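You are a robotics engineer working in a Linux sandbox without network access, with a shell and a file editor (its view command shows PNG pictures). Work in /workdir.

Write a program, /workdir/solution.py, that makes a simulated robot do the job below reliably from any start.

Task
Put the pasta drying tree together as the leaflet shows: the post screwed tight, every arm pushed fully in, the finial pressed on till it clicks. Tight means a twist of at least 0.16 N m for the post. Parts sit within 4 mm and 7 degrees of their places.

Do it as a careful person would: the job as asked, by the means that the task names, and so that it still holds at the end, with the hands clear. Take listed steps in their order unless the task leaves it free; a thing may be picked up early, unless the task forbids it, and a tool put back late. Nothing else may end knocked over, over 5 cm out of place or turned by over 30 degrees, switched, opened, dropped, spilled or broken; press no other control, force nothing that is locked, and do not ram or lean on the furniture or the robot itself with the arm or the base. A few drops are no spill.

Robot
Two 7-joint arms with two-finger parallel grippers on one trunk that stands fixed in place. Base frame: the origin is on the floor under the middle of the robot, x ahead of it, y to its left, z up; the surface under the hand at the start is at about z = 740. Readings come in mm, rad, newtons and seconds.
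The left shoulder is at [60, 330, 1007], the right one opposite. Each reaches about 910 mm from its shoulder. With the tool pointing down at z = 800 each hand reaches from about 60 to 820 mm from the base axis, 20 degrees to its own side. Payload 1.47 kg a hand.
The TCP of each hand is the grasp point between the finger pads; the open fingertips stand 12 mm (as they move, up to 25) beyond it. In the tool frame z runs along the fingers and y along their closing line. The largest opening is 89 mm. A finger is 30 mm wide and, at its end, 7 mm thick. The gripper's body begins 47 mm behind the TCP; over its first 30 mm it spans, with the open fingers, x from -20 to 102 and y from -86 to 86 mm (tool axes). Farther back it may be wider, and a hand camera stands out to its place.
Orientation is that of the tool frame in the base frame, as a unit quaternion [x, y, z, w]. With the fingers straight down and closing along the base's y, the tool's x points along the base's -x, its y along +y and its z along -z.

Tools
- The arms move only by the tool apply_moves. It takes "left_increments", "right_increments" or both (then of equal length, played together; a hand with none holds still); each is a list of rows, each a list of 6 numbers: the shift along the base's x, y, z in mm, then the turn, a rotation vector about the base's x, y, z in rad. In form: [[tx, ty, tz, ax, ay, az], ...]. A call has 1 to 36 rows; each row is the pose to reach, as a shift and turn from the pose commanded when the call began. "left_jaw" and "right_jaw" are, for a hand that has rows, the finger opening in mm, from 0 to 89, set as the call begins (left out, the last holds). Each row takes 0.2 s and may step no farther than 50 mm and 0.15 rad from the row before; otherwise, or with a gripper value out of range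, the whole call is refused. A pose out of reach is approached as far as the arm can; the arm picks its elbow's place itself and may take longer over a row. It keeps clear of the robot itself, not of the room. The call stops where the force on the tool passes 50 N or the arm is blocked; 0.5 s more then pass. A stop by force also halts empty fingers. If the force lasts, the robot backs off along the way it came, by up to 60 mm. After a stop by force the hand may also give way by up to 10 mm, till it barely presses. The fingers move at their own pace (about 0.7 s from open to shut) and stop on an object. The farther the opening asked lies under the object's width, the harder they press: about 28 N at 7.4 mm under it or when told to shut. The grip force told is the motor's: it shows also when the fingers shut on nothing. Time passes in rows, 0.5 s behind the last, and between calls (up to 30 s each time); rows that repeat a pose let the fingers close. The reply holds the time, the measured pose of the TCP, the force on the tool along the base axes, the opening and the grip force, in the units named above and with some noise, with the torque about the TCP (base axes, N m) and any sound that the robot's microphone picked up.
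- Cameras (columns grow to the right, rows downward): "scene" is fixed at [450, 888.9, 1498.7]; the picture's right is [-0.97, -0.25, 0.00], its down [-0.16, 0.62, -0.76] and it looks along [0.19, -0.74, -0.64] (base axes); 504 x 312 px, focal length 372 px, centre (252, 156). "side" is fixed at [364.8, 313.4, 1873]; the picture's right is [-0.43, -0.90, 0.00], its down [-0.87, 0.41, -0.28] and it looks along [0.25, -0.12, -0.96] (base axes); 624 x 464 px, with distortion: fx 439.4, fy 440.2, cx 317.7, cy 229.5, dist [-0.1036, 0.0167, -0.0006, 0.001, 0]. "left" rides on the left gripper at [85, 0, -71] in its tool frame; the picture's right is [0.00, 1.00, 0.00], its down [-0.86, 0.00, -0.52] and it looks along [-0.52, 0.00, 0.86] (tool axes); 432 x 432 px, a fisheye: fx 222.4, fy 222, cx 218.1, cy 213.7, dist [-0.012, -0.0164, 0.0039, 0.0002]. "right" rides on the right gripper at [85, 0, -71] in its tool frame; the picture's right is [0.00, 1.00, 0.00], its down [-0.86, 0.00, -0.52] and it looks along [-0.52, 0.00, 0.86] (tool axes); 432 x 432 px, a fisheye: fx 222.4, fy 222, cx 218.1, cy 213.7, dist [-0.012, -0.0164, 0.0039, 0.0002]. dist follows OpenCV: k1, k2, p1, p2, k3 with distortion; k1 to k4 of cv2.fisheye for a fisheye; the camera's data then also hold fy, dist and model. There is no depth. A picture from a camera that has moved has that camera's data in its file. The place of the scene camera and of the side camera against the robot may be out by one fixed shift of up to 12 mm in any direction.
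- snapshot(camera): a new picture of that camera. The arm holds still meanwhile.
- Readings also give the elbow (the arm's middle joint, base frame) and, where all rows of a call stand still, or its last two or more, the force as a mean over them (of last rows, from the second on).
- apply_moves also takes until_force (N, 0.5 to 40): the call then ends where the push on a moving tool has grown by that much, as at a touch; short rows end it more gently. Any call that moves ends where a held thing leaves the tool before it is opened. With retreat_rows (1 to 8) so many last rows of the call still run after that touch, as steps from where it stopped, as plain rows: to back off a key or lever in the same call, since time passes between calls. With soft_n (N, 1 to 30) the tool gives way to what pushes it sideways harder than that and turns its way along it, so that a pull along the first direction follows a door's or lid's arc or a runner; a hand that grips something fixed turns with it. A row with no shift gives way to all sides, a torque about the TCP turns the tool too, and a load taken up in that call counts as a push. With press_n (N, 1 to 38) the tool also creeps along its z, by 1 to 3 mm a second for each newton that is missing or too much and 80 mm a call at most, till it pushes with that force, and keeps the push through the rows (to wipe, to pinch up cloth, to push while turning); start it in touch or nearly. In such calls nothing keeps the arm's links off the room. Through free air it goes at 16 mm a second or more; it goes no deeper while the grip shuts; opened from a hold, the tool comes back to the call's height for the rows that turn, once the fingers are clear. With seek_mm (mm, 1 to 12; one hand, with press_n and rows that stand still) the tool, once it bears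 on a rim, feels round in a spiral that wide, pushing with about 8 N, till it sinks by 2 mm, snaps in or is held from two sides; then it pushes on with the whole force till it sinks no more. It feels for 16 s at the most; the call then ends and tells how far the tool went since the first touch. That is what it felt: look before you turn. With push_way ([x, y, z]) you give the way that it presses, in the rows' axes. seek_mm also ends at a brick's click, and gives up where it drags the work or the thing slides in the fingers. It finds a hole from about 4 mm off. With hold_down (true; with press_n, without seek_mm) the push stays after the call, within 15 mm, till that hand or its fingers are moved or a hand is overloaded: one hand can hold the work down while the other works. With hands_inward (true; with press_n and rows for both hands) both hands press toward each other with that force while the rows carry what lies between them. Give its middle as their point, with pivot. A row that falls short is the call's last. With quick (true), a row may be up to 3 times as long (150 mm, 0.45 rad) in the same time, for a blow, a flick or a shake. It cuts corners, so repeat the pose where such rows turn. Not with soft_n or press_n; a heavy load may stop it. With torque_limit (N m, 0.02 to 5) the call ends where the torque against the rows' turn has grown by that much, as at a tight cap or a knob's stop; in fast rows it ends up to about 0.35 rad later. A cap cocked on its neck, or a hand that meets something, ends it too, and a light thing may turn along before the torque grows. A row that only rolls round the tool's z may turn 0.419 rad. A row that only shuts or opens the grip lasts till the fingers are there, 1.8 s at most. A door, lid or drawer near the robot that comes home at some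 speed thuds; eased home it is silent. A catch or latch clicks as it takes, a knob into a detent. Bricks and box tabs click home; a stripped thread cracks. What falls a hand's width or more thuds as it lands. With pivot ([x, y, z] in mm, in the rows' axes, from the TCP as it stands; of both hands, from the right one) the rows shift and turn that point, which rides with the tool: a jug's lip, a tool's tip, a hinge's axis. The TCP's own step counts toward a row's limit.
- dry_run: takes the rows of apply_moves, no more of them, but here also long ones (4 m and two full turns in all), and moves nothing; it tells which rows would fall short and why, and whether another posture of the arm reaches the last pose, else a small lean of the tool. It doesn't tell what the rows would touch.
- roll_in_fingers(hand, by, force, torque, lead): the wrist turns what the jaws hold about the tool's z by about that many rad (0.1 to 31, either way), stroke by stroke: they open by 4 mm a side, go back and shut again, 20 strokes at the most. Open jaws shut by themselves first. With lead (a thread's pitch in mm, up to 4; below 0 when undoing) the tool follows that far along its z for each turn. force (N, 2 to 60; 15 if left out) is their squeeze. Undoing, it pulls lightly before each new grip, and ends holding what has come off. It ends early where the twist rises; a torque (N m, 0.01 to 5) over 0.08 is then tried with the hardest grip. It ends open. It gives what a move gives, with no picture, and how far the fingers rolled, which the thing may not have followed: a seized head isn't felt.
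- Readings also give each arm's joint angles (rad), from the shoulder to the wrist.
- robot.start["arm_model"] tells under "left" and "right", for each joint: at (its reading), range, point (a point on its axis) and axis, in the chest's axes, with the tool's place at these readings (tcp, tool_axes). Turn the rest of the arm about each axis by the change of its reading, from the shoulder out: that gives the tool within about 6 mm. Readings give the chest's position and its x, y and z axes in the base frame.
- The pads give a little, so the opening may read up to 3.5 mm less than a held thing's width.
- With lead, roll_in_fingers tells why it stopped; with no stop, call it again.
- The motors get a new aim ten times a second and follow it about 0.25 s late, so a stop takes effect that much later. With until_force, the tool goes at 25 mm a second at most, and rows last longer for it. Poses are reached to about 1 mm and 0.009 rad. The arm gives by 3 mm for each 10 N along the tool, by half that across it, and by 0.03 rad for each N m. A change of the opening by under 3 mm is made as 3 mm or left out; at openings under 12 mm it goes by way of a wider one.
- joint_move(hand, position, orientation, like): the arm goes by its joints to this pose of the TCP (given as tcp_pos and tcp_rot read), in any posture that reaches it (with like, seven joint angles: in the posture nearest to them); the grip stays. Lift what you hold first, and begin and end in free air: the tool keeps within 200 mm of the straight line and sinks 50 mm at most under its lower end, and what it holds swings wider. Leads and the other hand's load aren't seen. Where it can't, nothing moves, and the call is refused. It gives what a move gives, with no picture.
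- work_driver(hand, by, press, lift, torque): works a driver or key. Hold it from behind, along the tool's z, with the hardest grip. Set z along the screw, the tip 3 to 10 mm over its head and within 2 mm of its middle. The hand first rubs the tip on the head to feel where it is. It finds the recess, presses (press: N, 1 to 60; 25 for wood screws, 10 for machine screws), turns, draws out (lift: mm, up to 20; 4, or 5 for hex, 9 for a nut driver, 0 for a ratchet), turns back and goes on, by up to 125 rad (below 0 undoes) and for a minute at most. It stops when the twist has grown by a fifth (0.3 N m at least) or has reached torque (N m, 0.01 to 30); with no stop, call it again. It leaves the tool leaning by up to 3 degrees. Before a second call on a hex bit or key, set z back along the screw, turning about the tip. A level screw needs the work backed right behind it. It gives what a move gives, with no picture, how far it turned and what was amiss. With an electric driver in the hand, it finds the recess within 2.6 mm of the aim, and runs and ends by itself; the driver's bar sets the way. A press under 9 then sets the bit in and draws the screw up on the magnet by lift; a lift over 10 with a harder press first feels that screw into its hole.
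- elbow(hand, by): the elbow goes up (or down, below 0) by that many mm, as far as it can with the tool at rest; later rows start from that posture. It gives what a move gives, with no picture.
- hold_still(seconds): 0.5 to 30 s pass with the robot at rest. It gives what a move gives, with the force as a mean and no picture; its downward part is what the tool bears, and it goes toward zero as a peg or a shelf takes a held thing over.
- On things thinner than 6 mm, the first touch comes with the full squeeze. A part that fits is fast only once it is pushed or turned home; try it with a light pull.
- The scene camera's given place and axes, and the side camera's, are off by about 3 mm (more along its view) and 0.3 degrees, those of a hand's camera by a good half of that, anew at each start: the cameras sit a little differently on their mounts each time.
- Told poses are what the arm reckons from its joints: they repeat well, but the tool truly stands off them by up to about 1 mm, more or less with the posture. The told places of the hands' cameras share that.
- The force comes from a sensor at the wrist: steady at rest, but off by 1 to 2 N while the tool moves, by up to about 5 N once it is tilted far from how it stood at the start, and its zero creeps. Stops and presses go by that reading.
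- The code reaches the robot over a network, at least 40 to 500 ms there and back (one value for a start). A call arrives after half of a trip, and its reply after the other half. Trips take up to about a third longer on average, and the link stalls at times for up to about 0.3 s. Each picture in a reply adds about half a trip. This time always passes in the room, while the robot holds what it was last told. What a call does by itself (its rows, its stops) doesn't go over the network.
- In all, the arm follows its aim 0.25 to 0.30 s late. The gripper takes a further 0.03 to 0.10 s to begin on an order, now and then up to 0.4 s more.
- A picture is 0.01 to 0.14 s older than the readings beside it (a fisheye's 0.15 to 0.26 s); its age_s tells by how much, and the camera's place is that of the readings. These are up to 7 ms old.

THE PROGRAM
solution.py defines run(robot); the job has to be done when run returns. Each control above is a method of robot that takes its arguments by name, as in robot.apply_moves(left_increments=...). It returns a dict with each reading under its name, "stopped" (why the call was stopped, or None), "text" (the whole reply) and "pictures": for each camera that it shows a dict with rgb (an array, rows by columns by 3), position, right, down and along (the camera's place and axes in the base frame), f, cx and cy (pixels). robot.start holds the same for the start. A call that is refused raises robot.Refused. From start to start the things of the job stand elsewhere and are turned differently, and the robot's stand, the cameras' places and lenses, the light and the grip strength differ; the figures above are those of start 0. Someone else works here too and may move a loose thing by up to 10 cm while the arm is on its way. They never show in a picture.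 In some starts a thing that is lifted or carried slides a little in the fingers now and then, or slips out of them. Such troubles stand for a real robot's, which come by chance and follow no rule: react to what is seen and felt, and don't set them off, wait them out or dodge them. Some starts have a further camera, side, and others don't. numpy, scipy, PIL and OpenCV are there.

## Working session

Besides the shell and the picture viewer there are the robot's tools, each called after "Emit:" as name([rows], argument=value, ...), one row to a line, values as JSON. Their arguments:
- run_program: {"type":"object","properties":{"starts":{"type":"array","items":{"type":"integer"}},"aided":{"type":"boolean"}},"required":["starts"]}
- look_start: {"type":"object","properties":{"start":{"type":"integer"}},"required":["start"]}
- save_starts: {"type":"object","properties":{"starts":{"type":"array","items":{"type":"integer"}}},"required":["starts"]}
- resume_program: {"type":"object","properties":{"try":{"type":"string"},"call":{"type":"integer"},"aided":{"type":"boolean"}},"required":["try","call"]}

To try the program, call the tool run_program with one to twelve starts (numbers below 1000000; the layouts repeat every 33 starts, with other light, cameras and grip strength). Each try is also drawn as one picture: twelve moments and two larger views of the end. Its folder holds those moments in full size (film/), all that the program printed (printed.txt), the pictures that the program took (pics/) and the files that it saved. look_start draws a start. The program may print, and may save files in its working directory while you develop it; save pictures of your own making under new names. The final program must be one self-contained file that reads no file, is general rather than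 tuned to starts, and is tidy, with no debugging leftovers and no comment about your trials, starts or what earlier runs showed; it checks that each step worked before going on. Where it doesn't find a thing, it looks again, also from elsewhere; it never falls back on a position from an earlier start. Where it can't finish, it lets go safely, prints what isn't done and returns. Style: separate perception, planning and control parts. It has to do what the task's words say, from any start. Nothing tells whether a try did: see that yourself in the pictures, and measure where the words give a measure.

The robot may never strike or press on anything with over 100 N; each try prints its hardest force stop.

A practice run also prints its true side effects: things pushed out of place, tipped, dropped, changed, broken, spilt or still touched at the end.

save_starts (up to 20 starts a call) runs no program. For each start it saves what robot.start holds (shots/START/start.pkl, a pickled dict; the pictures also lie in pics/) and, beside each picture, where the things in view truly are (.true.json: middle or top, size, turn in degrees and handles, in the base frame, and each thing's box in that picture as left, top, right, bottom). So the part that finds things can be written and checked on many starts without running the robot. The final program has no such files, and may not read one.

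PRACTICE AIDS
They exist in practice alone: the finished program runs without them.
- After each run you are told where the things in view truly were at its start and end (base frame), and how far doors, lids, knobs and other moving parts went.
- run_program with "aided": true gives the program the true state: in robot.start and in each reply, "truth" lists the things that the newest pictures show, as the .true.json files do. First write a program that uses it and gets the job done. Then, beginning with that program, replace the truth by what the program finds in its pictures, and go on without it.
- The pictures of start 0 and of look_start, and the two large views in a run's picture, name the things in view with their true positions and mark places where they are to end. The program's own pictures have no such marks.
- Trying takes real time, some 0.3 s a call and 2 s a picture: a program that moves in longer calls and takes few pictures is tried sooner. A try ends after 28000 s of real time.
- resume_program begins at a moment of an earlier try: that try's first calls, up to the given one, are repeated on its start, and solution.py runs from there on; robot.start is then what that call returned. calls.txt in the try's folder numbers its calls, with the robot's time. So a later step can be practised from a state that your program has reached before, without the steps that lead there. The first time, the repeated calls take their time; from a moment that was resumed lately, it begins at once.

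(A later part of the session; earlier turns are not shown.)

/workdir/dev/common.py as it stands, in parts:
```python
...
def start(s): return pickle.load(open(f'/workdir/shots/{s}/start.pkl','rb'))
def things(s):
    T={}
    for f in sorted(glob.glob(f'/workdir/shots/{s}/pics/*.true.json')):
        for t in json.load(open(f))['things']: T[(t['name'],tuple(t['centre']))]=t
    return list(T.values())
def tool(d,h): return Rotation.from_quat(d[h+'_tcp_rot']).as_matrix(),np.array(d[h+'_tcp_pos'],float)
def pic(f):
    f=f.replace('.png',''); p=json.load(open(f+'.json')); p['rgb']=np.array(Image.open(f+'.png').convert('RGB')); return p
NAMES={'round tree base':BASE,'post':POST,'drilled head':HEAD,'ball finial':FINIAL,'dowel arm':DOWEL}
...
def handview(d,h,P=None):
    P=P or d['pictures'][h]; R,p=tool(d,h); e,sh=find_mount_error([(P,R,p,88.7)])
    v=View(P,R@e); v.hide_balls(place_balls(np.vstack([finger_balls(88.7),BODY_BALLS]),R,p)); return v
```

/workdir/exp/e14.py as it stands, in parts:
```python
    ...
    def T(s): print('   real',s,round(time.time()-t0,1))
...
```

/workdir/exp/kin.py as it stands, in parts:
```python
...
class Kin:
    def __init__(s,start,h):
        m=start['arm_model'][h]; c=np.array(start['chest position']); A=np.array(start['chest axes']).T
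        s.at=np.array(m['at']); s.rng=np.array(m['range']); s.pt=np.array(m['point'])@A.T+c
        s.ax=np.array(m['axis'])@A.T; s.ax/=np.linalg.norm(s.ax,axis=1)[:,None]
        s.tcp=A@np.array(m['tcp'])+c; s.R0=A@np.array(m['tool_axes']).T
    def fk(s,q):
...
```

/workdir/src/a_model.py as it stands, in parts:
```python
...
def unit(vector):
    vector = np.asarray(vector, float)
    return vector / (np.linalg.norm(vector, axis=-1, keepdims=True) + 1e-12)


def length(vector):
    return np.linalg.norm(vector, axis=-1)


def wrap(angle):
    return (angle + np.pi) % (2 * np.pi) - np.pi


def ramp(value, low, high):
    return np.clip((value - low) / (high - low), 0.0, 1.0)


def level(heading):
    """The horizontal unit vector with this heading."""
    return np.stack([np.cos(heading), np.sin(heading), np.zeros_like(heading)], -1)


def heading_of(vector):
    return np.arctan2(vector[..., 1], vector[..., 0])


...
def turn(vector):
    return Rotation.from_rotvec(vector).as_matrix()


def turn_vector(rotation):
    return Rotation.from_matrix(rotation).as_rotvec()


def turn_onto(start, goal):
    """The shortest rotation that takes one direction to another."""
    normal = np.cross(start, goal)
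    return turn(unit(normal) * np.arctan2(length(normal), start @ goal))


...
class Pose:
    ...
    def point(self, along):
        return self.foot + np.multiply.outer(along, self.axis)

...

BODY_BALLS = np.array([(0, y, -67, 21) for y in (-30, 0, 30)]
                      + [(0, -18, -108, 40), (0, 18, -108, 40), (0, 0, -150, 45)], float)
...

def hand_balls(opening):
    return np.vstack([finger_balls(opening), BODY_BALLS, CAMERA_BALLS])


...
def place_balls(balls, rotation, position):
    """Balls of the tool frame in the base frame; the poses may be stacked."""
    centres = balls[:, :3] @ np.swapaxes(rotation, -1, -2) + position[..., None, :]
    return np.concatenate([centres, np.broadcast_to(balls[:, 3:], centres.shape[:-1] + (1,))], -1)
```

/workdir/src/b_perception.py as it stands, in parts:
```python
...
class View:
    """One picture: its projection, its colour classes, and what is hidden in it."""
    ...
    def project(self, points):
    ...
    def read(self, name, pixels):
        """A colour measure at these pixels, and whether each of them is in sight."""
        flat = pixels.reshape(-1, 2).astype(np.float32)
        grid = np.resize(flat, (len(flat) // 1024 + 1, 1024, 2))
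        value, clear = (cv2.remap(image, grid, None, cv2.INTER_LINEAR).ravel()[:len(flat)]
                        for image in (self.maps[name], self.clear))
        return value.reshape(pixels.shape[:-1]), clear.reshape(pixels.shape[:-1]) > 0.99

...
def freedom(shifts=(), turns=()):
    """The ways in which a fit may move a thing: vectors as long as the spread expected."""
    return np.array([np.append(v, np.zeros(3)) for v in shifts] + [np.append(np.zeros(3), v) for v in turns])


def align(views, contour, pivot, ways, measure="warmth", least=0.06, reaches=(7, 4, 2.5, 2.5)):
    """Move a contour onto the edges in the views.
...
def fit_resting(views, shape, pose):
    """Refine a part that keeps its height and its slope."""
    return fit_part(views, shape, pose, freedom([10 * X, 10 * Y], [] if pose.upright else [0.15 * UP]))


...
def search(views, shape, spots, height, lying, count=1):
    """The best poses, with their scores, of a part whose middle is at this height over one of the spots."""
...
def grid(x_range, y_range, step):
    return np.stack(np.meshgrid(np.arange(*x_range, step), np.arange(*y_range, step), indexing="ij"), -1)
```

View /workdir/v/m.png

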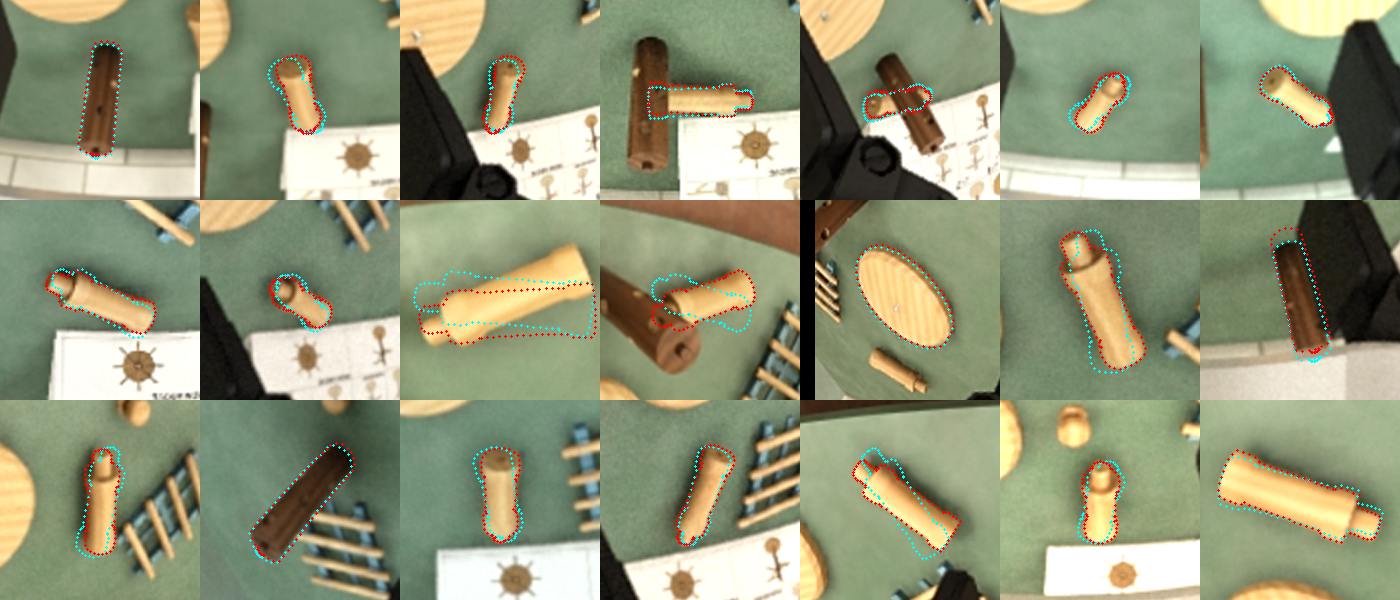

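```bash
cd /workdir; cat >> src/b_perception.py <<'E'
def find_parts(views, shape, spots, height, lying, count=1):
    """Poses of a part, best first, with a score; its middle is at this height over one of the spots."""
    found = []
    for score, pose in search(views, shape, spots, height, lying, count):
        if score > 0.4:
            pose, share = fit_resting(views, shape, pose)
            if share > 0.35:
                found.append((score + share, pose))
    return sorted(found, key=lambda item: -item[0])


def find_table_edges(views):
    """The table's front edge and the wall behind it, as x at y = 0, and their common slope dx/dy."""
    spots = grid((200, 1300), (-360, 361), 6.0)
    points = np.concatenate([spots, np.full(spots.shape[:2] + (1,), TABLE)], -1)
    votes = seen_by = 0
    for view in views:
        value, seen = view.read("table", view.project(points))
        votes, seen_by = votes + value * seen, seen_by + seen
    bare = cv2.blur((votes / np.maximum(seen_by, 1)).astype(np.float32), (1, 3)) > 0.45
    seen = cv2.erode((seen_by > 0).astype(np.uint8), np.ones((7, 1))) > 0
    rises = np.diff(bare.astype(int), axis=0) * seen[1:]
    edges = []
    for slope in np.linspace(-0.15, 0.15, 31):
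        bins = np.round((spots[1:, :, 0] - 3 - slope * spots[1:, :, 1]) / 6).astype(int)
        counts = np.convolve(np.bincount(bins.ravel(), rises.ravel()), (0.7, 1, 0.7), "same")
        xs = 6.0 * np.arange(len(counts))
        front, back = np.argmax(counts * (xs < 600)), np.argmax(-counts * (xs > 750))
        edges.append((counts[front] - counts[back], xs[front], xs[back], slope))
    return max(edges)[1:]


def find_leaflet(views):
    """The middle of the leaflet's lower front edge and the heading toward its back, or None."""
    spots = grid((550, 1000), (-600, 601), 6.0).reshape(-1, 2)
    middles = np.column_stack([spots, np.full(len(spots), TABLE)])
    half, lean = LEAFLET_WIDTH / 2, LEAFLET_LEAN / LEAFLET_HEIGHT
    across = np.linspace(-half + 12, half - 12, 13)
    sheet = np.array([(lean * z, y, z) for y in across for z in (10, 30)])
    before = np.array([(-12, y, 0) for y in across])
    beside = np.array([(lean * 8, y, 8) for y in (-half - 14, half + 14)])

    def whiteness(points):
        readings = [view.read("white", view.project(points)) for view in views]
        return sum(value * seen for value, seen in readings) / (sum(seen for _, seen in readings) + 0.05)

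    middles = middles[(whiteness(middles + (5, 0, 10)) > 0.4) & (whiteness(middles - 15 * X) < 0.6)]
    best = (0.3, None)
    for heading in np.radians(np.arange(-25, 25.1, 1.5)) if len(middles) else ():
        on, front, ends = (whiteness(middles[:, None] + probes @ turn(heading * UP).T).mean(1)
                           for probes in (sheet, before, beside))
        score = on * (1 - front) * (1 - 0.9 * ends)
        if score.max() > best[0]:
            best = (score.max(), (middles[score.argmax()], heading))
    return best[1]


def head_surface(pose, angles, heights):
    """Points on the upright head, and the surface's normals there."""
    normals = level(angles) @ turn_onto(UP, pose.axis).T
    return pose.point(heights) + HEAD.radius * normals, normals


def find_hole_pattern(view, pose):
    """The heading of the head's lowest hole, and how far it stands out from the other headings."""
    step = np.radians(2.5)
    angles, heights = np.meshgrid(np.arange(144) * step, np.arange(18.0, 160.0))
    points, normals = head_surface(pose, angles, heights)
    shade, seen = view.read("shade", view.project(points))
    seen &= (unit(view.position - points) * normals).sum(-1) > 0.25
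    shade = np.ma.array(shade, mask=~seen)
    # The grain runs lengthwise, so each line of the surface is measured against its own trend.
    shade -= np.ma.median(shade, 0)
    trend = np.ma.median(shade, 1)
    rows = ~np.ma.getmaskarray(trend)
    if rows.sum() < 30:
        return 0.0, 0.0
    shade -= np.polyval(np.polyfit(heights[rows, 0], trend[rows], 2), heights)
    marked = ramp(np.abs(shade.filled(0)), 0.1, 0.3) - 0.35 * seen
    mouths = np.zeros(angles.shape)
    for height, angle in zip(HOLE_HEIGHTS, HOLE_ANGLES):
        mouths += np.hypot(heights - height, HEAD.radius * wrap(angles - angle)) < HOLE_RADIUS
    scores = np.array([(marked * np.roll(mouths, index, 1)).sum() for index in range(144)])
    best = scores.argmax()
    others = scores[np.abs(wrap((np.arange(144) - best) * step)) > 0.5]
    return best * step, (scores[best] - max(others.max(), 0)) / (mouths.sum() / 8)


def fit_hole(view, pose, hole, heading):
    """A hole's heading and rise against its expected height, from the upper edge of its mouth."""
    around = np.linspace(0, 2 * np.pi, 48, endpoint=False)
    mouth, _ = head_surface(pose, heading + np.arcsin(HOLE_RADIUS * np.cos(around) / HEAD.radius),
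                            HOLE_HEIGHTS[hole] + HOLE_RADIUS * np.sin(around))
    upper = np.sin(around) > 0.1

    def contour(view, rotation, shift):
        loop = mouth @ rotation.T + shift
        return loop[upper], view.normals(loop)[1][upper]

    pivot = pose.point(HOLE_HEIGHTS[hole])
    rotation, shift, share, count = align([view], contour, pivot, freedom([1.5 * UP], [0.15 * pose.axis]),
                                          "shade", 0.08, reaches=(6, 4, 2.5, 2.5))
    rise = (rotation @ pivot + shift - pivot)[2]
    return heading + turn_vector(rotation) @ pose.axis, rise, share if count >= 10 else 0.0


E
cat > dev/t_find.py <<'E'
from common import *
for s in map(int,sys.argv[1:]) if sys.argv[1:] else range(33):
    d=start(s); t0=time.time(); views=[handview(d,h) for h in SIDES]+[View(d['pictures']['scene'])]
    fr=find_table_edges(views); lf=find_leaflet(views); T=things(s); t1=time.time()
    out=f'{s} table {np.array(fr)} leaf '+('None' if lf is None else f'{lf[0][:2]} {np.degrees(lf[1]):.0f}')+''.join(f" (T {t['centre']} {t['yaw']})" for t in T if t['name']=='leaflet')
    spots=grid((fr[0],fr[1]),(-560,620),5.).reshape(-1,2)
    for shp,hgt,ly,n in((BASE,753,0,1),(HEAD,826,0,1),(POST,761,1,1),(FINIAL,758,0,1),(DOWEL,760,1,8)):
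        F=find_parts(views,shp,spots,hgt,ly,n); C=np.array([t['centre'] for t in T if NAMES.get(t['name']) is shp])[:,:2]
        e=[length(C-p.point(shp.length/2)[:2]).min() for sc,p in F]
        out+=f' | {shp.name} {len(F)} '+(f'{F[-1][0]:.2f} e{max(e):.0f}' if F else '')
        if shp is BASE and F: spots=spots[length(spots-F[0][1].foot[:2])>95]
    print(out,f'{t1-t0:.1f} {time.time()-t1:.1f}s',flush=True)
E
python dev/t_find.py
```

```text
0 table [ 384. 1104.    0.] leaf [838. 396.] 0 | base 1 1.72 e3 | head 1 1.67 e6 | post 1 1.55 e1 | finial 1 1.67 e2 | arm 8 1.48 e3 0.3 2.2s
1 table [ 432. 1146.    0.] leaf [892. 342.] 4 | base 1 1.68 e2 | head 1 1.69 e1 | post 0  | finial 0  | arm 8 1.90 e4 0.3 2.2s
2 table [ 432. 1152.    0.] leaf [844. 522.] -1 | base 1 1.87 e1 | head 1 1.57 e3 | post 1 1.75 e1 | finial 1 1.62 e1 | arm 8 1.65 e3 0.3 2.5s
3 table [ 336.   1050.     -0.01] leaf [778. 384.] -12 | base 1 1.70 e1 | head 1 1.77 e1 | post 1 1.39 e1 | finial 1 1.12 e492 | arm 8 1.81 e1 0.3 2.0s
4 table [ 342. 1056.    0.] leaf [802. 402.] -2 | base 1 1.50 e1 | head 1 1.50 e4 | post 1 1.64 e2 | finial 1 1.39 e2 | arm 8 1.89 e2 0.3 2.1s
5 table [ 342. 1056.    0.] leaf [808. 360.] 5 | base 1 1.62 e1 | head 1 1.28 e1 | post 1 1.19 e1 | finial 1 1.47 e2 | arm 8 1.30 e3 0.3 2.4s
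6 table [ 384. 1098.    0.] leaf [844. 480.] -6 | base 1 1.74 e2 | head 1 1.46 e1 | post 1 1.47 e1 | finial 1 1.31 e1 | arm 8 1.48 e6 0.2 2.8s
7 table [ 384.   1098.     -0.01] leaf [826. 384.] -12 | base 1 1.57 e1 | head 1 1.53 e3 | post 1 1.40 e2 | finial 1 1.41 e2 | arm 8 1.29 e2 0.3 2.3s
8 table [ 336. 1050.    0.] leaf [802. 366.] 6 | base 1 1.62 e1 | head 1 1.09 e1 | post 1 1.47 e1 | finial 1 1.39 e1 | arm 8 1.00 e44 0.4 2.4s
9 table [ 288.   1002.     -0.01] leaf [676. 312.] 5 (T [773.0, 326.0, 873.0] -85.0) | base 1 1.75 e1 | head 1 1.83 e1 | post 1 1.54 e1 | finial 1 1.52 e3 | arm 8 1.47 e4 0.5 2.5s
10 table [ 390.   1098.     -0.01] leaf [868. 300.] -4 | base 1 1.58 e3 | head 1 1.44 e5 | post 1 1.51 e2 | finial 1 1.24 e522 | arm 8 1.44 e8 0.3 2.2s
11 table [ 486. 1200.    0.] leaf [958. 342.] -2 | base 1 1.62 e2 | head 1 1.80 e3 | post 1 1.76 e5 | finial 1 1.62 e3 | arm 8 1.61 e4 0.2 1.9s
12 table [288. 996.   0.] leaf [664. 396.] 5 | base 1 1.57 e1 | head 0  | post 1 1.22 e2 | finial 1 1.30 e1 | arm 8 1.32 e2 0.5 2.4s
13 table [ 390. 1104.    0.] leaf [790. 378.] -12 | base 1 1.85 e1 | head 1 1.57 e1 | post 1 1.53 e0 | finial 1 1.07 e462 | arm 8 1.72 e1 0.3 2.3s
14 table [ 384. 1098.    0.] leaf [856. 312.] -2 | base 1 1.68 e1 | head 1 1.47 e13 | post 1 1.43 e1 | finial 1 1.27 e2 | arm 8 1.37 e2 0.3 1.8s
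15 table [ 432.   1146.     -0.01] leaf [850. 402.] -15 | base 1 1.86 e2 | head 1 1.82 e4 | post 1 1.73 e1 | finial 1 1.61 e2 | arm 8 1.58 e4 0.3 1.9s
16 table [ 336. 1050.    0.] leaf [820. 444.] -2 | base 1 1.73 e1 | head 1 1.34 e1 | post 1 1.34 e1 | finial 1 1.51 e3 | arm 8 1.48 e2 0.4 2.2s
17 table [ 288. 1002.    0.] leaf [658. 318.] -1 (T [757.0, 308.0, 873.0] -89.0) | base 1 1.70 e1 | head 1 1.85 e1 | post 1 1.72 e0 | finial 1 1.71 e2 | arm 8 1.77 e1 0.5 2.2s
18 table [ 336. 1056.    0.] leaf [796. 336.] 2 | base 1 1.71 e1 | head 1 1.91 e5 | post 1 1.51 e1 | finial 1 1.54 e3 | arm 8 1.58 e3 0.4 2.0s
19 table [ 432. 1146.    0.] leaf [850. 336.] 14 | base 1 1.82 e1 | head 1 1.70 e2 | post 1 1.82 e0 | finial 1 1.69 e3 | arm 8 1.80 e3 0.3 2.6s
20 table [ 288. 1002.    0.] leaf [754. 342.] 0 | base 1 1.87 e2 | head 1 1.84 e1 | post 1 1.81 e1 | finial 1 1.56 e2 | arm 8 1.82 e2 0.3 1.8s
21 table [ 432. 1158.    0.] leaf [928. 432.] -1 | base 1 1.66 e1 | head 1 1.59 e3 | post 1 1.45 e2 | finial 1 1.39 e2 | arm 8 1.65 e7 0.2 2.0s
22 table [ 336. 1056.    0.] leaf [718. 330.] 4 | base 1 1.95 e0 | head 1 1.75 e2 | post 1 1.81 e1 | finial 1 1.60 e3 | arm 8 1.69 e1 0.4 2.2s
23 table [ 390. 1092.    0.] leaf [790. 300.] -10 | base 1 1.60 e2 | head 1 1.46 e2 | post 1 1.27 e1 | finial 1 1.27 e1 | arm 8 1.35 e4 0.4 2.5s
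24 table [ 294. 1014.    0.] leaf [658. 324.] 5 (T [745.0, 331.0, 873.0] -85.0) | base 1 1.25 e1 | head 1 1.53 e1 | post 1 1.65 e1 | finial 1 1.23 e1 | arm 8 1.27 e2 0.4 2.2s
25 table [ 438. 1152.    0.] leaf [850. 234.] 4 | base 1 1.57 e2 | head 1 1.45 e2 | post 1 1.47 e2 | finial 1 1.39 e2 | arm 8 1.40 e3 0.3 2.9s
26 table [ 384. 1098.    0.] leaf [862. 390.] -7 | base 1 1.81 e1 | head 1 1.72 e1 | post 1 1.44 e7 | finial 1 1.10 e697 | arm 8 1.64 e3 0.3 2.0s
27 table [ 384. 1104.    0.] leaf [850. 342.] 4 | base 1 1.87 e1 | head 1 1.70 e1 | post 1 1.50 e1 | finial 1 1.58 e5 | arm 8 1.23 e2 0.3 2.1s
28 table [282.   996.    -0.01] leaf [676. 318.] -6 (T [774.0, 301.0, 873.0] -97.0) | base 1 1.40 e1 | head 1 1.51 e1 | post 1 1.27 e1 | finial 0  | arm 8 1.67 e3 0.5 2.5s
29 table [ 384. 1098.    0.] leaf [784. 420.] -4 | base 1 1.53 e1 | head 1 1.70 e2 | post 1 1.37 e2 | finial 1 1.18 e527 | arm 8 1.50 e5 0.3 2.1s
30 table [ 384. 1098.    0.] leaf [826. 450.] 4 | base 1 1.94 e1 | head 1 1.74 e1 | post 1 1.79 e1 | finial 1 1.62 e1 | arm 8 1.76 e3 0.2 2.7s
31 table [ 384. 1104.    0.] leaf [856. 240.] -2 | base 1 1.65 e2 | head 1 1.42 e1 | post 1 1.62 e2 | finial 1 1.30 e1 | arm 8 1.67 e3 0.3 2.6s
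32 table [ 384.   1104.     -0.01] leaf [796. 426.] 0 | base 1 1.60 e1 | head 1 1.21 e14 | post 1 1.41 e1 | finial 1 1.51 e1 | arm 8 1.41 e3 0.3 1.9s
```

```bash
cd /workdir; cat > src/c_planning.py <<'E'
# =============================================================================
# Planning
# =============================================================================

class Arm:
    """One arm's kinematics, for many postures at once."""

    def __init__(self, start, side):
        model = start["arm_model"][side]
        chest, origin = np.array(start["chest axes"], float).T, np.array(start["chest position"], float)
        self.zero = np.array(model["at"], float)
        self.low, self.high = np.array(model["range"], float).T + [[0.15], [-0.15]]
        self.low[3] = 0.62                                  # short of a straight elbow
        self.points = np.array(model["point"]) @ chest.T + origin
        self.axes = unit(np.array(model["axis"]) @ chest.T)
        self.tcp = chest @ model["tcp"] + origin
        self.tool = Rotation.from_matrix(chest @ np.array(model["tool_axes"]).T).as_matrix()
        self.shoulder = self.points[1]
        self.roll_sign = np.sign(self.axes[6] @ self.tool[:, 2])

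    def forward(self, joints):
        """Tool rotations and positions, and the joints' points and axes."""
        change = joints - self.zero
        rotation, shift = np.tile(np.eye(3), (len(joints), 1, 1)), np.zeros((len(joints), 3))
        points, axes = [], []
        for point, axis, angle in zip(self.points, self.axes, change.T[:, :, None, None]):
            points.append(rotation @ point + shift)
            axes.append(rotation @ axis)
            skew = np.cross(np.eye(3), axis)
            rotation = rotation @ (np.eye(3) + np.sin(angle) * skew + (1 - np.cos(angle)) * (skew @ skew))
            shift = points[-1] - rotation @ point
        return rotation @ self.tool, rotation @ self.tcp + shift, np.stack(points, 1), np.stack(axes, 1)

    def solve(self, joints, rotations, positions, steps):
        """Follow tool poses with the least joint motion, as the robot does; also tells which got there."""
        for _ in range(steps):
            rotation, position, points, axes = self.forward(joints)
            error = np.hstack([(positions - position) / 300, turn_vector(rotations @ rotation.swapaxes(1, 2))])
            reached = length(error) < 0.005
            if reached.all():
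                break
            slopes = np.concatenate([np.cross(axes, position[:, None] - points) / 300, axes], 2)
            change = (slopes @ np.linalg.solve(slopes.swapaxes(1, 2) @ slopes + 2e-3 * np.eye(6),
                                               error[..., None]))[..., 0]
            joints = joints + change / np.maximum(1, np.abs(change).max(1, keepdims=True) / 0.45)
        return joints, reached

    def strain(self, joints):
        """How awkward postures are; infinite beyond the joints' ranges."""
        room = np.minimum(joints - self.low, self.high - joints)
        cost = 1.5 * (ramp(room, 0.4, 0) ** 2).sum(1) + np.abs(joints) @ (0.05, 0, 0.25, 0, 0.15, 0, 0)
        return np.where(room.min(1) > 0, cost, np.inf)

    def postures(self, rotations, positions):
        """For each tool pose, a few elbow-up postures that take it, and whether they do."""
        bearing = heading_of(positions - 200 * rotations[..., 2] - self.shoulder) * self.axes[0, 2]
        seeds = np.array([(-0.6 * swing, 0.3, swing, 1.5, 0, 1.2, 0) for swing in (0, -0.7, 0.7)])
        joints = (seeds + np.multiply.outer(bearing, np.eye(7)[0])[:, None]).reshape(-1, 7)
        rotations, positions = np.repeat(rotations, 3, 0), np.repeat(positions, 3, 0)
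        local = self.forward(joints)[0].swapaxes(1, 2) @ rotations
        joints[:, 6] += self.roll_sign * np.arctan2(local[:, 1, 0] - local[:, 0, 1], local[:, 0, 0] + local[:, 1, 1])
        joints, reached = self.solve(joints, rotations, positions, 16)
        joints[:, ::2] = wrap(joints[:, ::2])
        return joints.reshape(-1, 3, 7), reached.reshape(-1, 3)

    def balls(self, joints, tool_balls):
        """Balls in the base frame that cover the links, the hand and what it holds."""
        rotation, position, points, axes = self.forward(joints)
        shoulder, upper, elbow, wrist, flange = (points[:, index] for index in (1, 2, 3, 4, 6))
        forearm = axes[:, 4] * np.sign(((wrist - elbow) * axes[:, 4]).sum(1, keepdims=True))
        centres = [shoulder + part * (upper - shoulder) for part in (0, 0.3, 0.55, 0.8)] + [elbow]
        centres += [wrist - back * forearm for back in (280, 210, 140, 70, 0)]
        centres += [flange - back * rotation[..., 2] for back in (97, 48)]
        radii = np.tile([105.0, 90, 62, 65, 95, 70, 55, 60, 85, 85, 58, 45], (len(joints), 1))
        return np.concatenate([np.dstack([np.stack(centres, 1), radii]),
                               place_balls(tool_balls, rotation, position)], 1)


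E
cat > dev/t_balls.py <<'E'
from common import *
ims=[]
for s,cam in((0,'scene'),(6,'scene'),(13,'side')):
    d=start(s); v=View(d['pictures'][cam]); im=cv2.resize(d['pictures'][cam]['rgb'],None,fx=1.5,fy=1.5)
    for h in SIDES:
        A=Arm(d,h); B=A.balls(np.array([d[h+'_joint angles']]),hand_balls(88.7))[0]
        for b in B:
            z=(b[:3]-v.position)@v.axes[2]
            if z>100: cv2.circle(im,tuple((v.project(b[:3])*1.5).astype(int).tolist()),int(1.5*v.focal[0]*b[3]/z),(255,0,0),1)
    ims.append(im)
P=pic('runs/018_start15/pics/007_scene'); v=View(P); im=cv2.resize(P['rgb'],None,fx=4,fy=4,interpolation=cv2.INTER_CUBIC); d=start(15)
for h,q in(('left',[0.424,-0.871,0.098,2.407,-0.197,1.133,0.548]),('right',[0.574,-0.867,0.009,2.403,-0.304,1.157,0.641])):
    for b in Arm(d,h).balls(np.array([q]),hand_balls(88.7))[0]:
        z=(b[:3]-v.position)@v.axes[2]
        if z>100: cv2.circle(im,tuple((v.project(b[:3])*4).astype(int).tolist()),int(4*v.focal[0]*b[3]/z),(255,0,0),1)
ims.append(im[:700,-700:])
sheet(ims,2)
E
python dev/t_balls.py; grep -n "spin\|0.4" exp/e[5-9].py | head -20
```

```text
exp/e5.py:1:def spin(b,h,a,step=0.4,hold=0,**k):
exp/e5.py:7:    spin(b,h,5.2,hold=2)
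exp/e5.py:10:        spin(b,h,-1.2,step=0.15,hold=2,torque_limit=0.25); tr(b,'post','base')
exp/e6.py:8:    spin(b,h,-1.0,step=0.04,hold=2,torque_limit=0.25); tr(b,'post','base')
exp/e8.py:6:    spin(b,h,1.0,step=0.1,hold=2); tr(b,'head','post','base')
```

View /workdir/v/m.png

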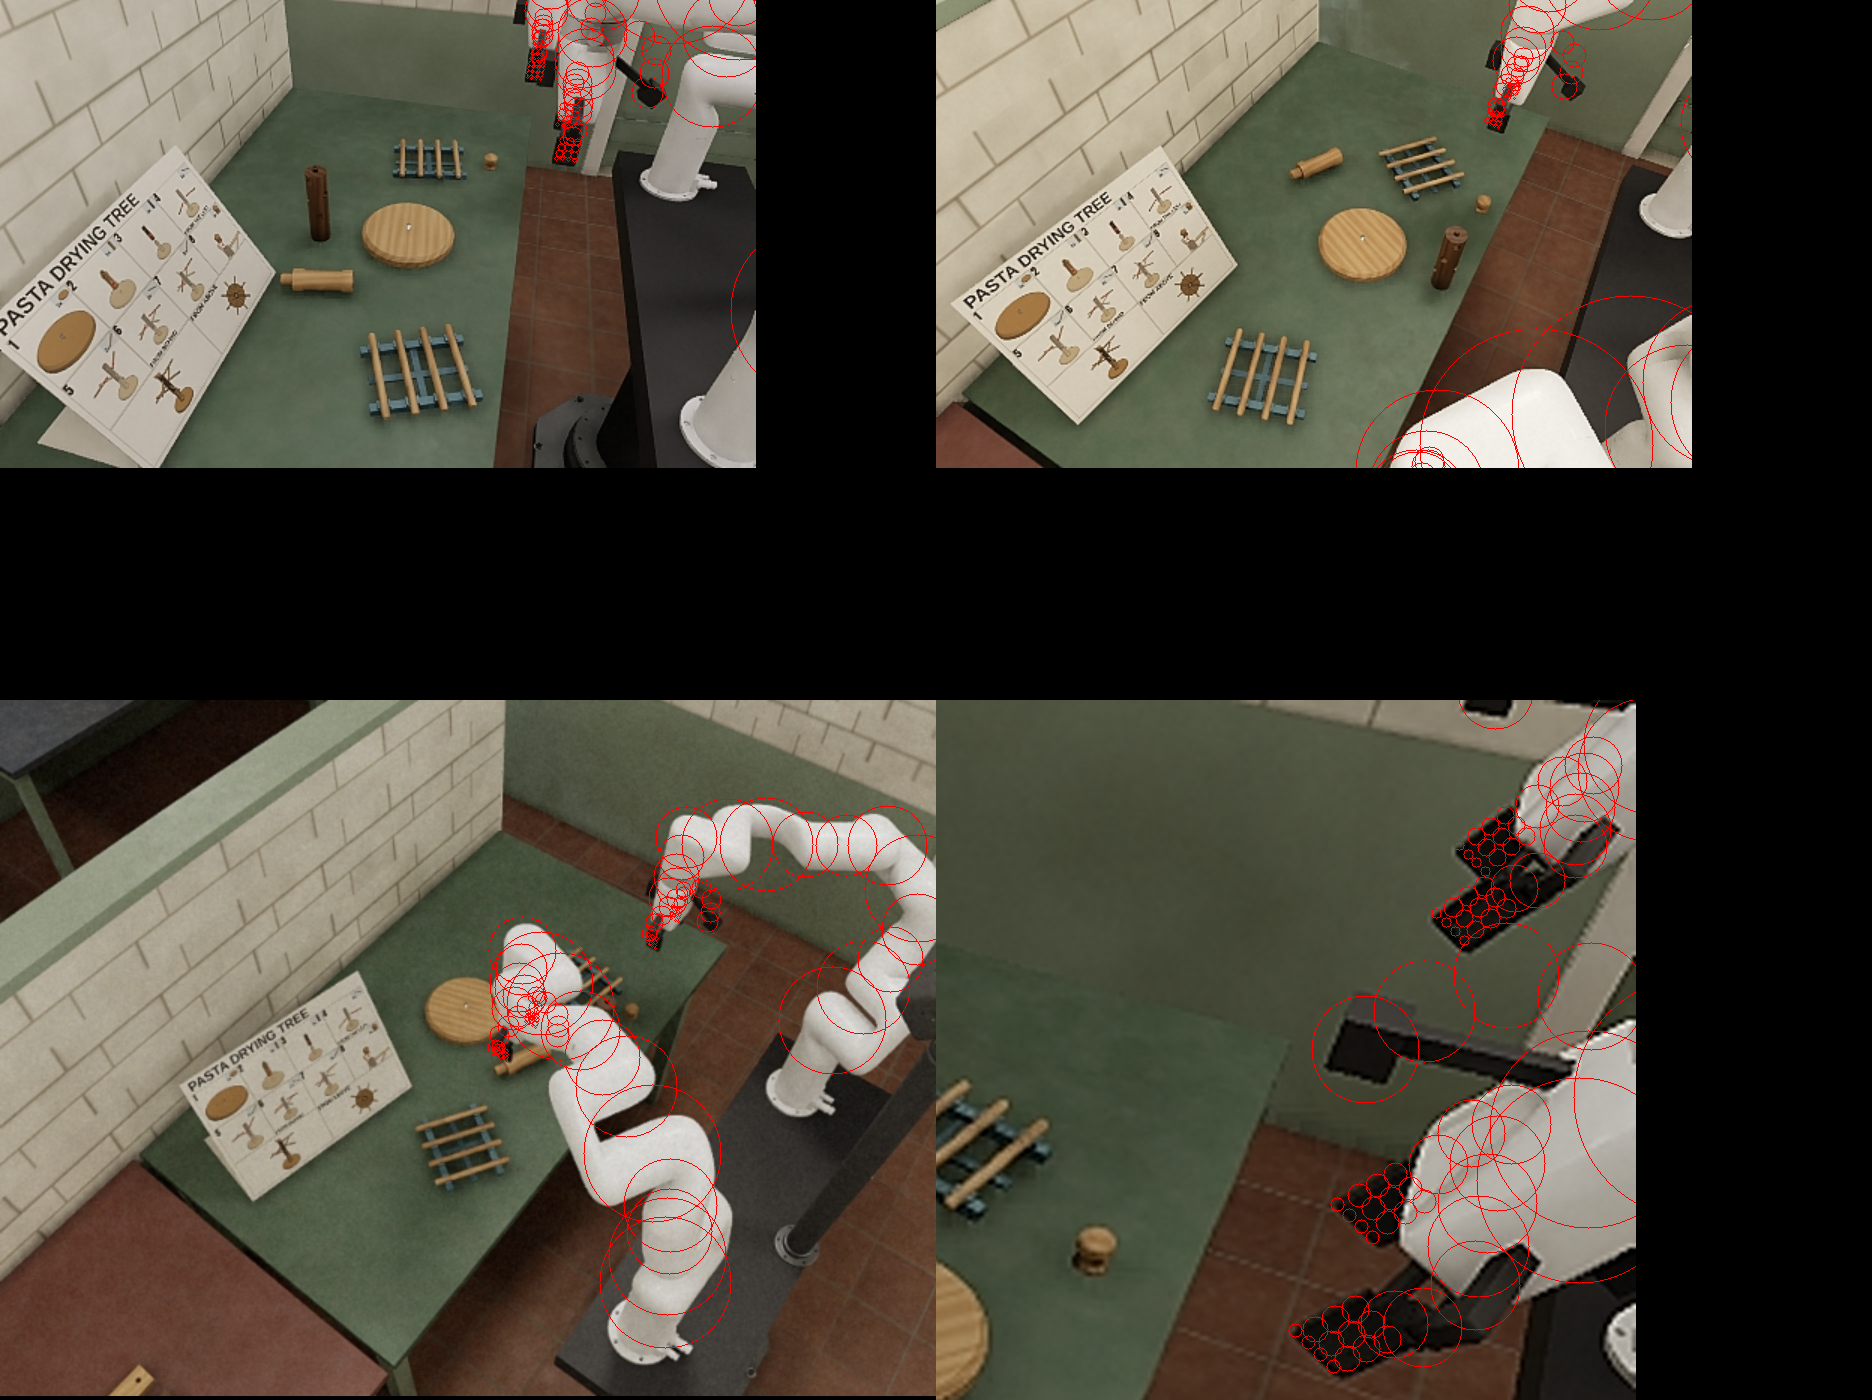

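```bash
cd /workdir; python - <<'E'
s=open('src/a_model.py').read()
a=s.index('BODY_BALLS ='); b=s.index('def hand_balls')
s=s[:a]+'''BODY_BALLS = np.array([(0, y, -64, 22) for y in (-36, -12, 12, 36)]
                      + [(0, -24, -102, 40), (0, 24, -102, 40), (0, 0, -145, 48)], float)
CAMERA_BALLS = np.array([(86, 0, -78, 23), (66, 0, -106, 14), (48, 0, -124, 14)], float)


'''+s[b:]
open('src/a_model.py','w').write(s)
s=open('src/c_planning.py').read()
s=s.replace("[105.0, 90, 62, 65, 95, 70, 55, 60, 85, 85, 58, 45]","[105.0, 90, 62, 70, 115, 70, 55, 60, 85, 85, 60, 45]")
open('src/c_planning.py','w').write(s)
E
cat exp/e5.py exp/e6.py; grep -v "^$" runs/007_start9/printed.txt | cut -c1-330 | head -40; cat exp/e11.py exp/e12.py
```

```text
def spin(b,h,a,step=0.4,hold=0,**k):
    n=int(np.ceil(abs(a)/step)); rows=[[0,0,0,0,0,a*(i+1)/n] for i in range(n)]
    r=b.call('apply_moves',**{h+'_increments':rows+[rows[-1]]*hold},**k); b.cmd[h]=b.pose(h); short(r,h); print(r[h+'_joint angles']); return r
def run(robot):
    b=mkbot(robot) if 'left_tcp_pos' in robot.start else None
    h='right'
    spin(b,h,5.2,hold=2)
    b.go(h,jaw=25,hold=4)
    for i in range(4):
        spin(b,h,-1.2,step=0.15,hold=2,torque_limit=0.25); tr(b,'post','base')
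def run(robot):
    b=mkbot(robot)
    h='right'; B=np.array([477,79,766.])
    u=np.array([np.cos(np.radians(100)),np.sin(np.radians(100)),0])
    short(b.go('left',B+u*85+[0,0,10],until_force=3),'left')
    still(b,'left',n=4,press_n=15,push_way=[0,0,-1],hold_down=True); b.snap('scene'); b.snap('left')
    b.go(h,jaw=25,hold=4)
    spin(b,h,-1.0,step=0.04,hold=2,torque_limit=0.25); tr(b,'post','base')
    short(b.call('hold_still',seconds=1))
    b.go(h,jaw=70,hold=3); b.go(h,b.cmd[h][0]+[0,0,110])
    b.go('left',b.cmd['left'][0]+[0,0,100]+u*60); b.go('left',[400,330,1000])
    H=np.array([624,48,900.]); R=tilted_up(np.radians(40),np.radians(0))
    jgo(b,h,H+[0,0,70],R); b.go(h,H+[0,0,-2],hold=2); b.go(h,jaw=20,hold=5); b.snap(h)
    b.go(h,H+[0,0,185],hold=1)
    b.go(h,B+[0,0,134+158+15],hold=2); b.snap(h); tr(b,'head','post')
    short(b.go(h,B+[0,0,134+158-30],until_force=4),h); tr(b,'head','post')
right go [477.1  79.2 876.4] err [0.  0.  0.1] 0.0 F [-0.1, -0.3, -0.1] T [0.04, -0.01, 0.0] w 41.6 28.1 stop None t 127.0
[1.356, 0.581, -0.719, 1.667, 0.435, 1.056, 3.061]
right go [477.1  79.2 876.4] err [ 0.  -0.3 -0.2] 0.0039 F [-0.6, -1.6, -0.2] T [0.01, 0.17, -0.01] w 41.6 27.7 stop None t 128.6
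right go [477.1  79.2 876.4] err [ 0.1 -0.2 -0.4] 0.1921 F [-0.3, -1.8, -0.2] T [0.08, 0.06, 0.02] w 41.6 28.2 stop None t 129.6
   T round tree base [477.0, 79.0, 759.0] 5.0 0 [740.0, 778.0]
   T post [477.0, 79.0, 834.0] 10.0 0 [767.0, 901.0]
right go [477.2  79.  876. ] err [-0.6  0.4  0. ] 0.484 F [-1.7, 0.0, -0.6] T [0.0, 0.11, -0.01] w 41.6 27.6 stop None t 130.6
right go [476.6  79.4 876. ] err [ 0.  -0.1  0. ] 0.784 F [-2.3, 0.9, -0.5] T [0.02, 0.1, 0.01] w 41.6 27.9 stop None t 131.4
   T round tree base [477.0, 79.0, 759.0] 5.0 0 [740.0, 778.0]
   T post [477.0, 79.0, 834.0] 9.0 0 [767.0, 901.0]
right go [476.6  79.3 876. ] err [0. 0. 0.] 1.084 F [-2.3, 1.1, -0.5] T [0.01, 0.08, 0.01] w 41.6 27.3 stop None t 132.3
right go [476.6  79.3 876. ] err [0. 0. 0.] 1.384 F [-2.4, 1.0, -0.6] T [0.01, 0.07, 0.01] w 41.6 28.1 stop None t 133.2
   T round tree base [477.0, 79.0, 759.0] 5.0 0 [740.0, 778.0]
   T post [477.0, 79.0, 834.0] 9.0 0 [767.0, 901.0]
right go [476.6  79.3 876. ] err [0. 0. 0.] 1.684 F [-2.3, 1.0, -0.6] T [0.02, 0.08, 0.01] w 41.6 28.1 stop None t 134.1
right go [476.6  79.3 876. ] err [0. 0. 0.] 1.984 F [-2.4, 1.0, -0.6] T [0.01, 0.06, 0.01] w 41.6 28.5 stop None t 134.9
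   T round tree base [477.0, 79.0, 759.0] 5.0 0 [740.0, 778.0]
   T post [477.0, 79.0, 834.0] 9.0 0 [767.0, 901.0]
right go [476.6  79.3 876. ] err [0. 0. 0.] 2.284 F [-2.3, 1.0, -0.5] T [0.02, 0.08, 0.01] w 41.6 27.7 stop None t 135.9
right go [476.6  79.3 876. ] err [0. 0. 0.] 2.584 F [-2.4, 1.0, -0.7] T [0.02, 0.06, 0.01] w 41.6 28.3 stop None t 136.7
   T round tree base [477.0, 79.0, 759.0] 5.0 0 [740.0, 778.0]
   T post [477.0, 79.0, 834.0] 9.0 0 [767.0, 901.0]
[1.665, 1.576, -1.873, 1.585, 1.581, 1.874, 3.061]
def run(robot):
    b=mkbot(robot); h='left'
    p0=b.cmd[h][0].copy(); R=b.cmd[h][1]
    for i in range(1,9):
        r=b.go(h,p0+[0,-i*1.0,0],hold=3); print('    R',r['right_mean force'],r['right_tcp_pos'],[k for k in r if 'sound' in k or 'mic' in k])
        if i in(4,8): tr(b,'arm','head','base')
    for i in (4,0,-2,-4):
        r=b.go(h,p0+[0,-i*1.0,0],hold=3); print('    R',r['right_mean force'],r['right_tcp_pos'])
    tr(b,'arm','head','base')
    still(b,h,n=6,press_n=10,push_way=[0,-1,0]); tr(b,'arm','head','base')
    b.go(h,jaw=40,hold=4); b.go(h,b.cmd[h][0]+[0,40,60],hold=2); tr(b,'arm','head','base'); b.snap(h)
    R=b.cmd['right'][1]
    b.go('right',R=rv([0,0,np.radians(135)])@R,hold=2,turn=0.3);tr(b,'arm','head','base')
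def run(robot):
    b=mkbot(robot); h='right'
    B=np.array([476.5,79,876.])
    R=tilted_up(np.radians(10),0)
    def fin():
        r=robot.snapshot(camera='right'); return np.array([t['centre'] for t in r['truth'] if 'finial' in t['name']][0],float)
    F=np.array([431,-89,758.])
    jgo(b,h,F+[0,0,120],R); F=fin(); b.go(h,F+[0,0,50],hold=2); F=fin(); b.go(h,F+[0,0,50],hold=2); F=fin(); b.go(h,F+[0,0,12],hold=2,jaw=60); print(fin())
    b.go(h,jaw=0,hold=5); b.snap(h); b.go(h,F+[0,0,340],hold=2); b.snap(h); tr(b,'finial')
    b.go(h,B+[0,0,160+30+25],hold=2); b.snap(h); tr(b,'finial','head')
    RL=tilted_up(np.radians(-90),np.radians(100))
    try:
        jgo(b,'left',np.array([476,79+175,1020])-RL@CAM_P,RL); b.snap('left')
    except robot.Refused as e: print(e)
    short(b.go(h,B+[0,0,160+30-5],until_force=3)); tr(b,'finial','head'); b.snap('left')
    for f in (5,10,15,20):
        still(b,h,n=6,press_n=f); tr(b,'finial','head')
    b.snap('left')
```

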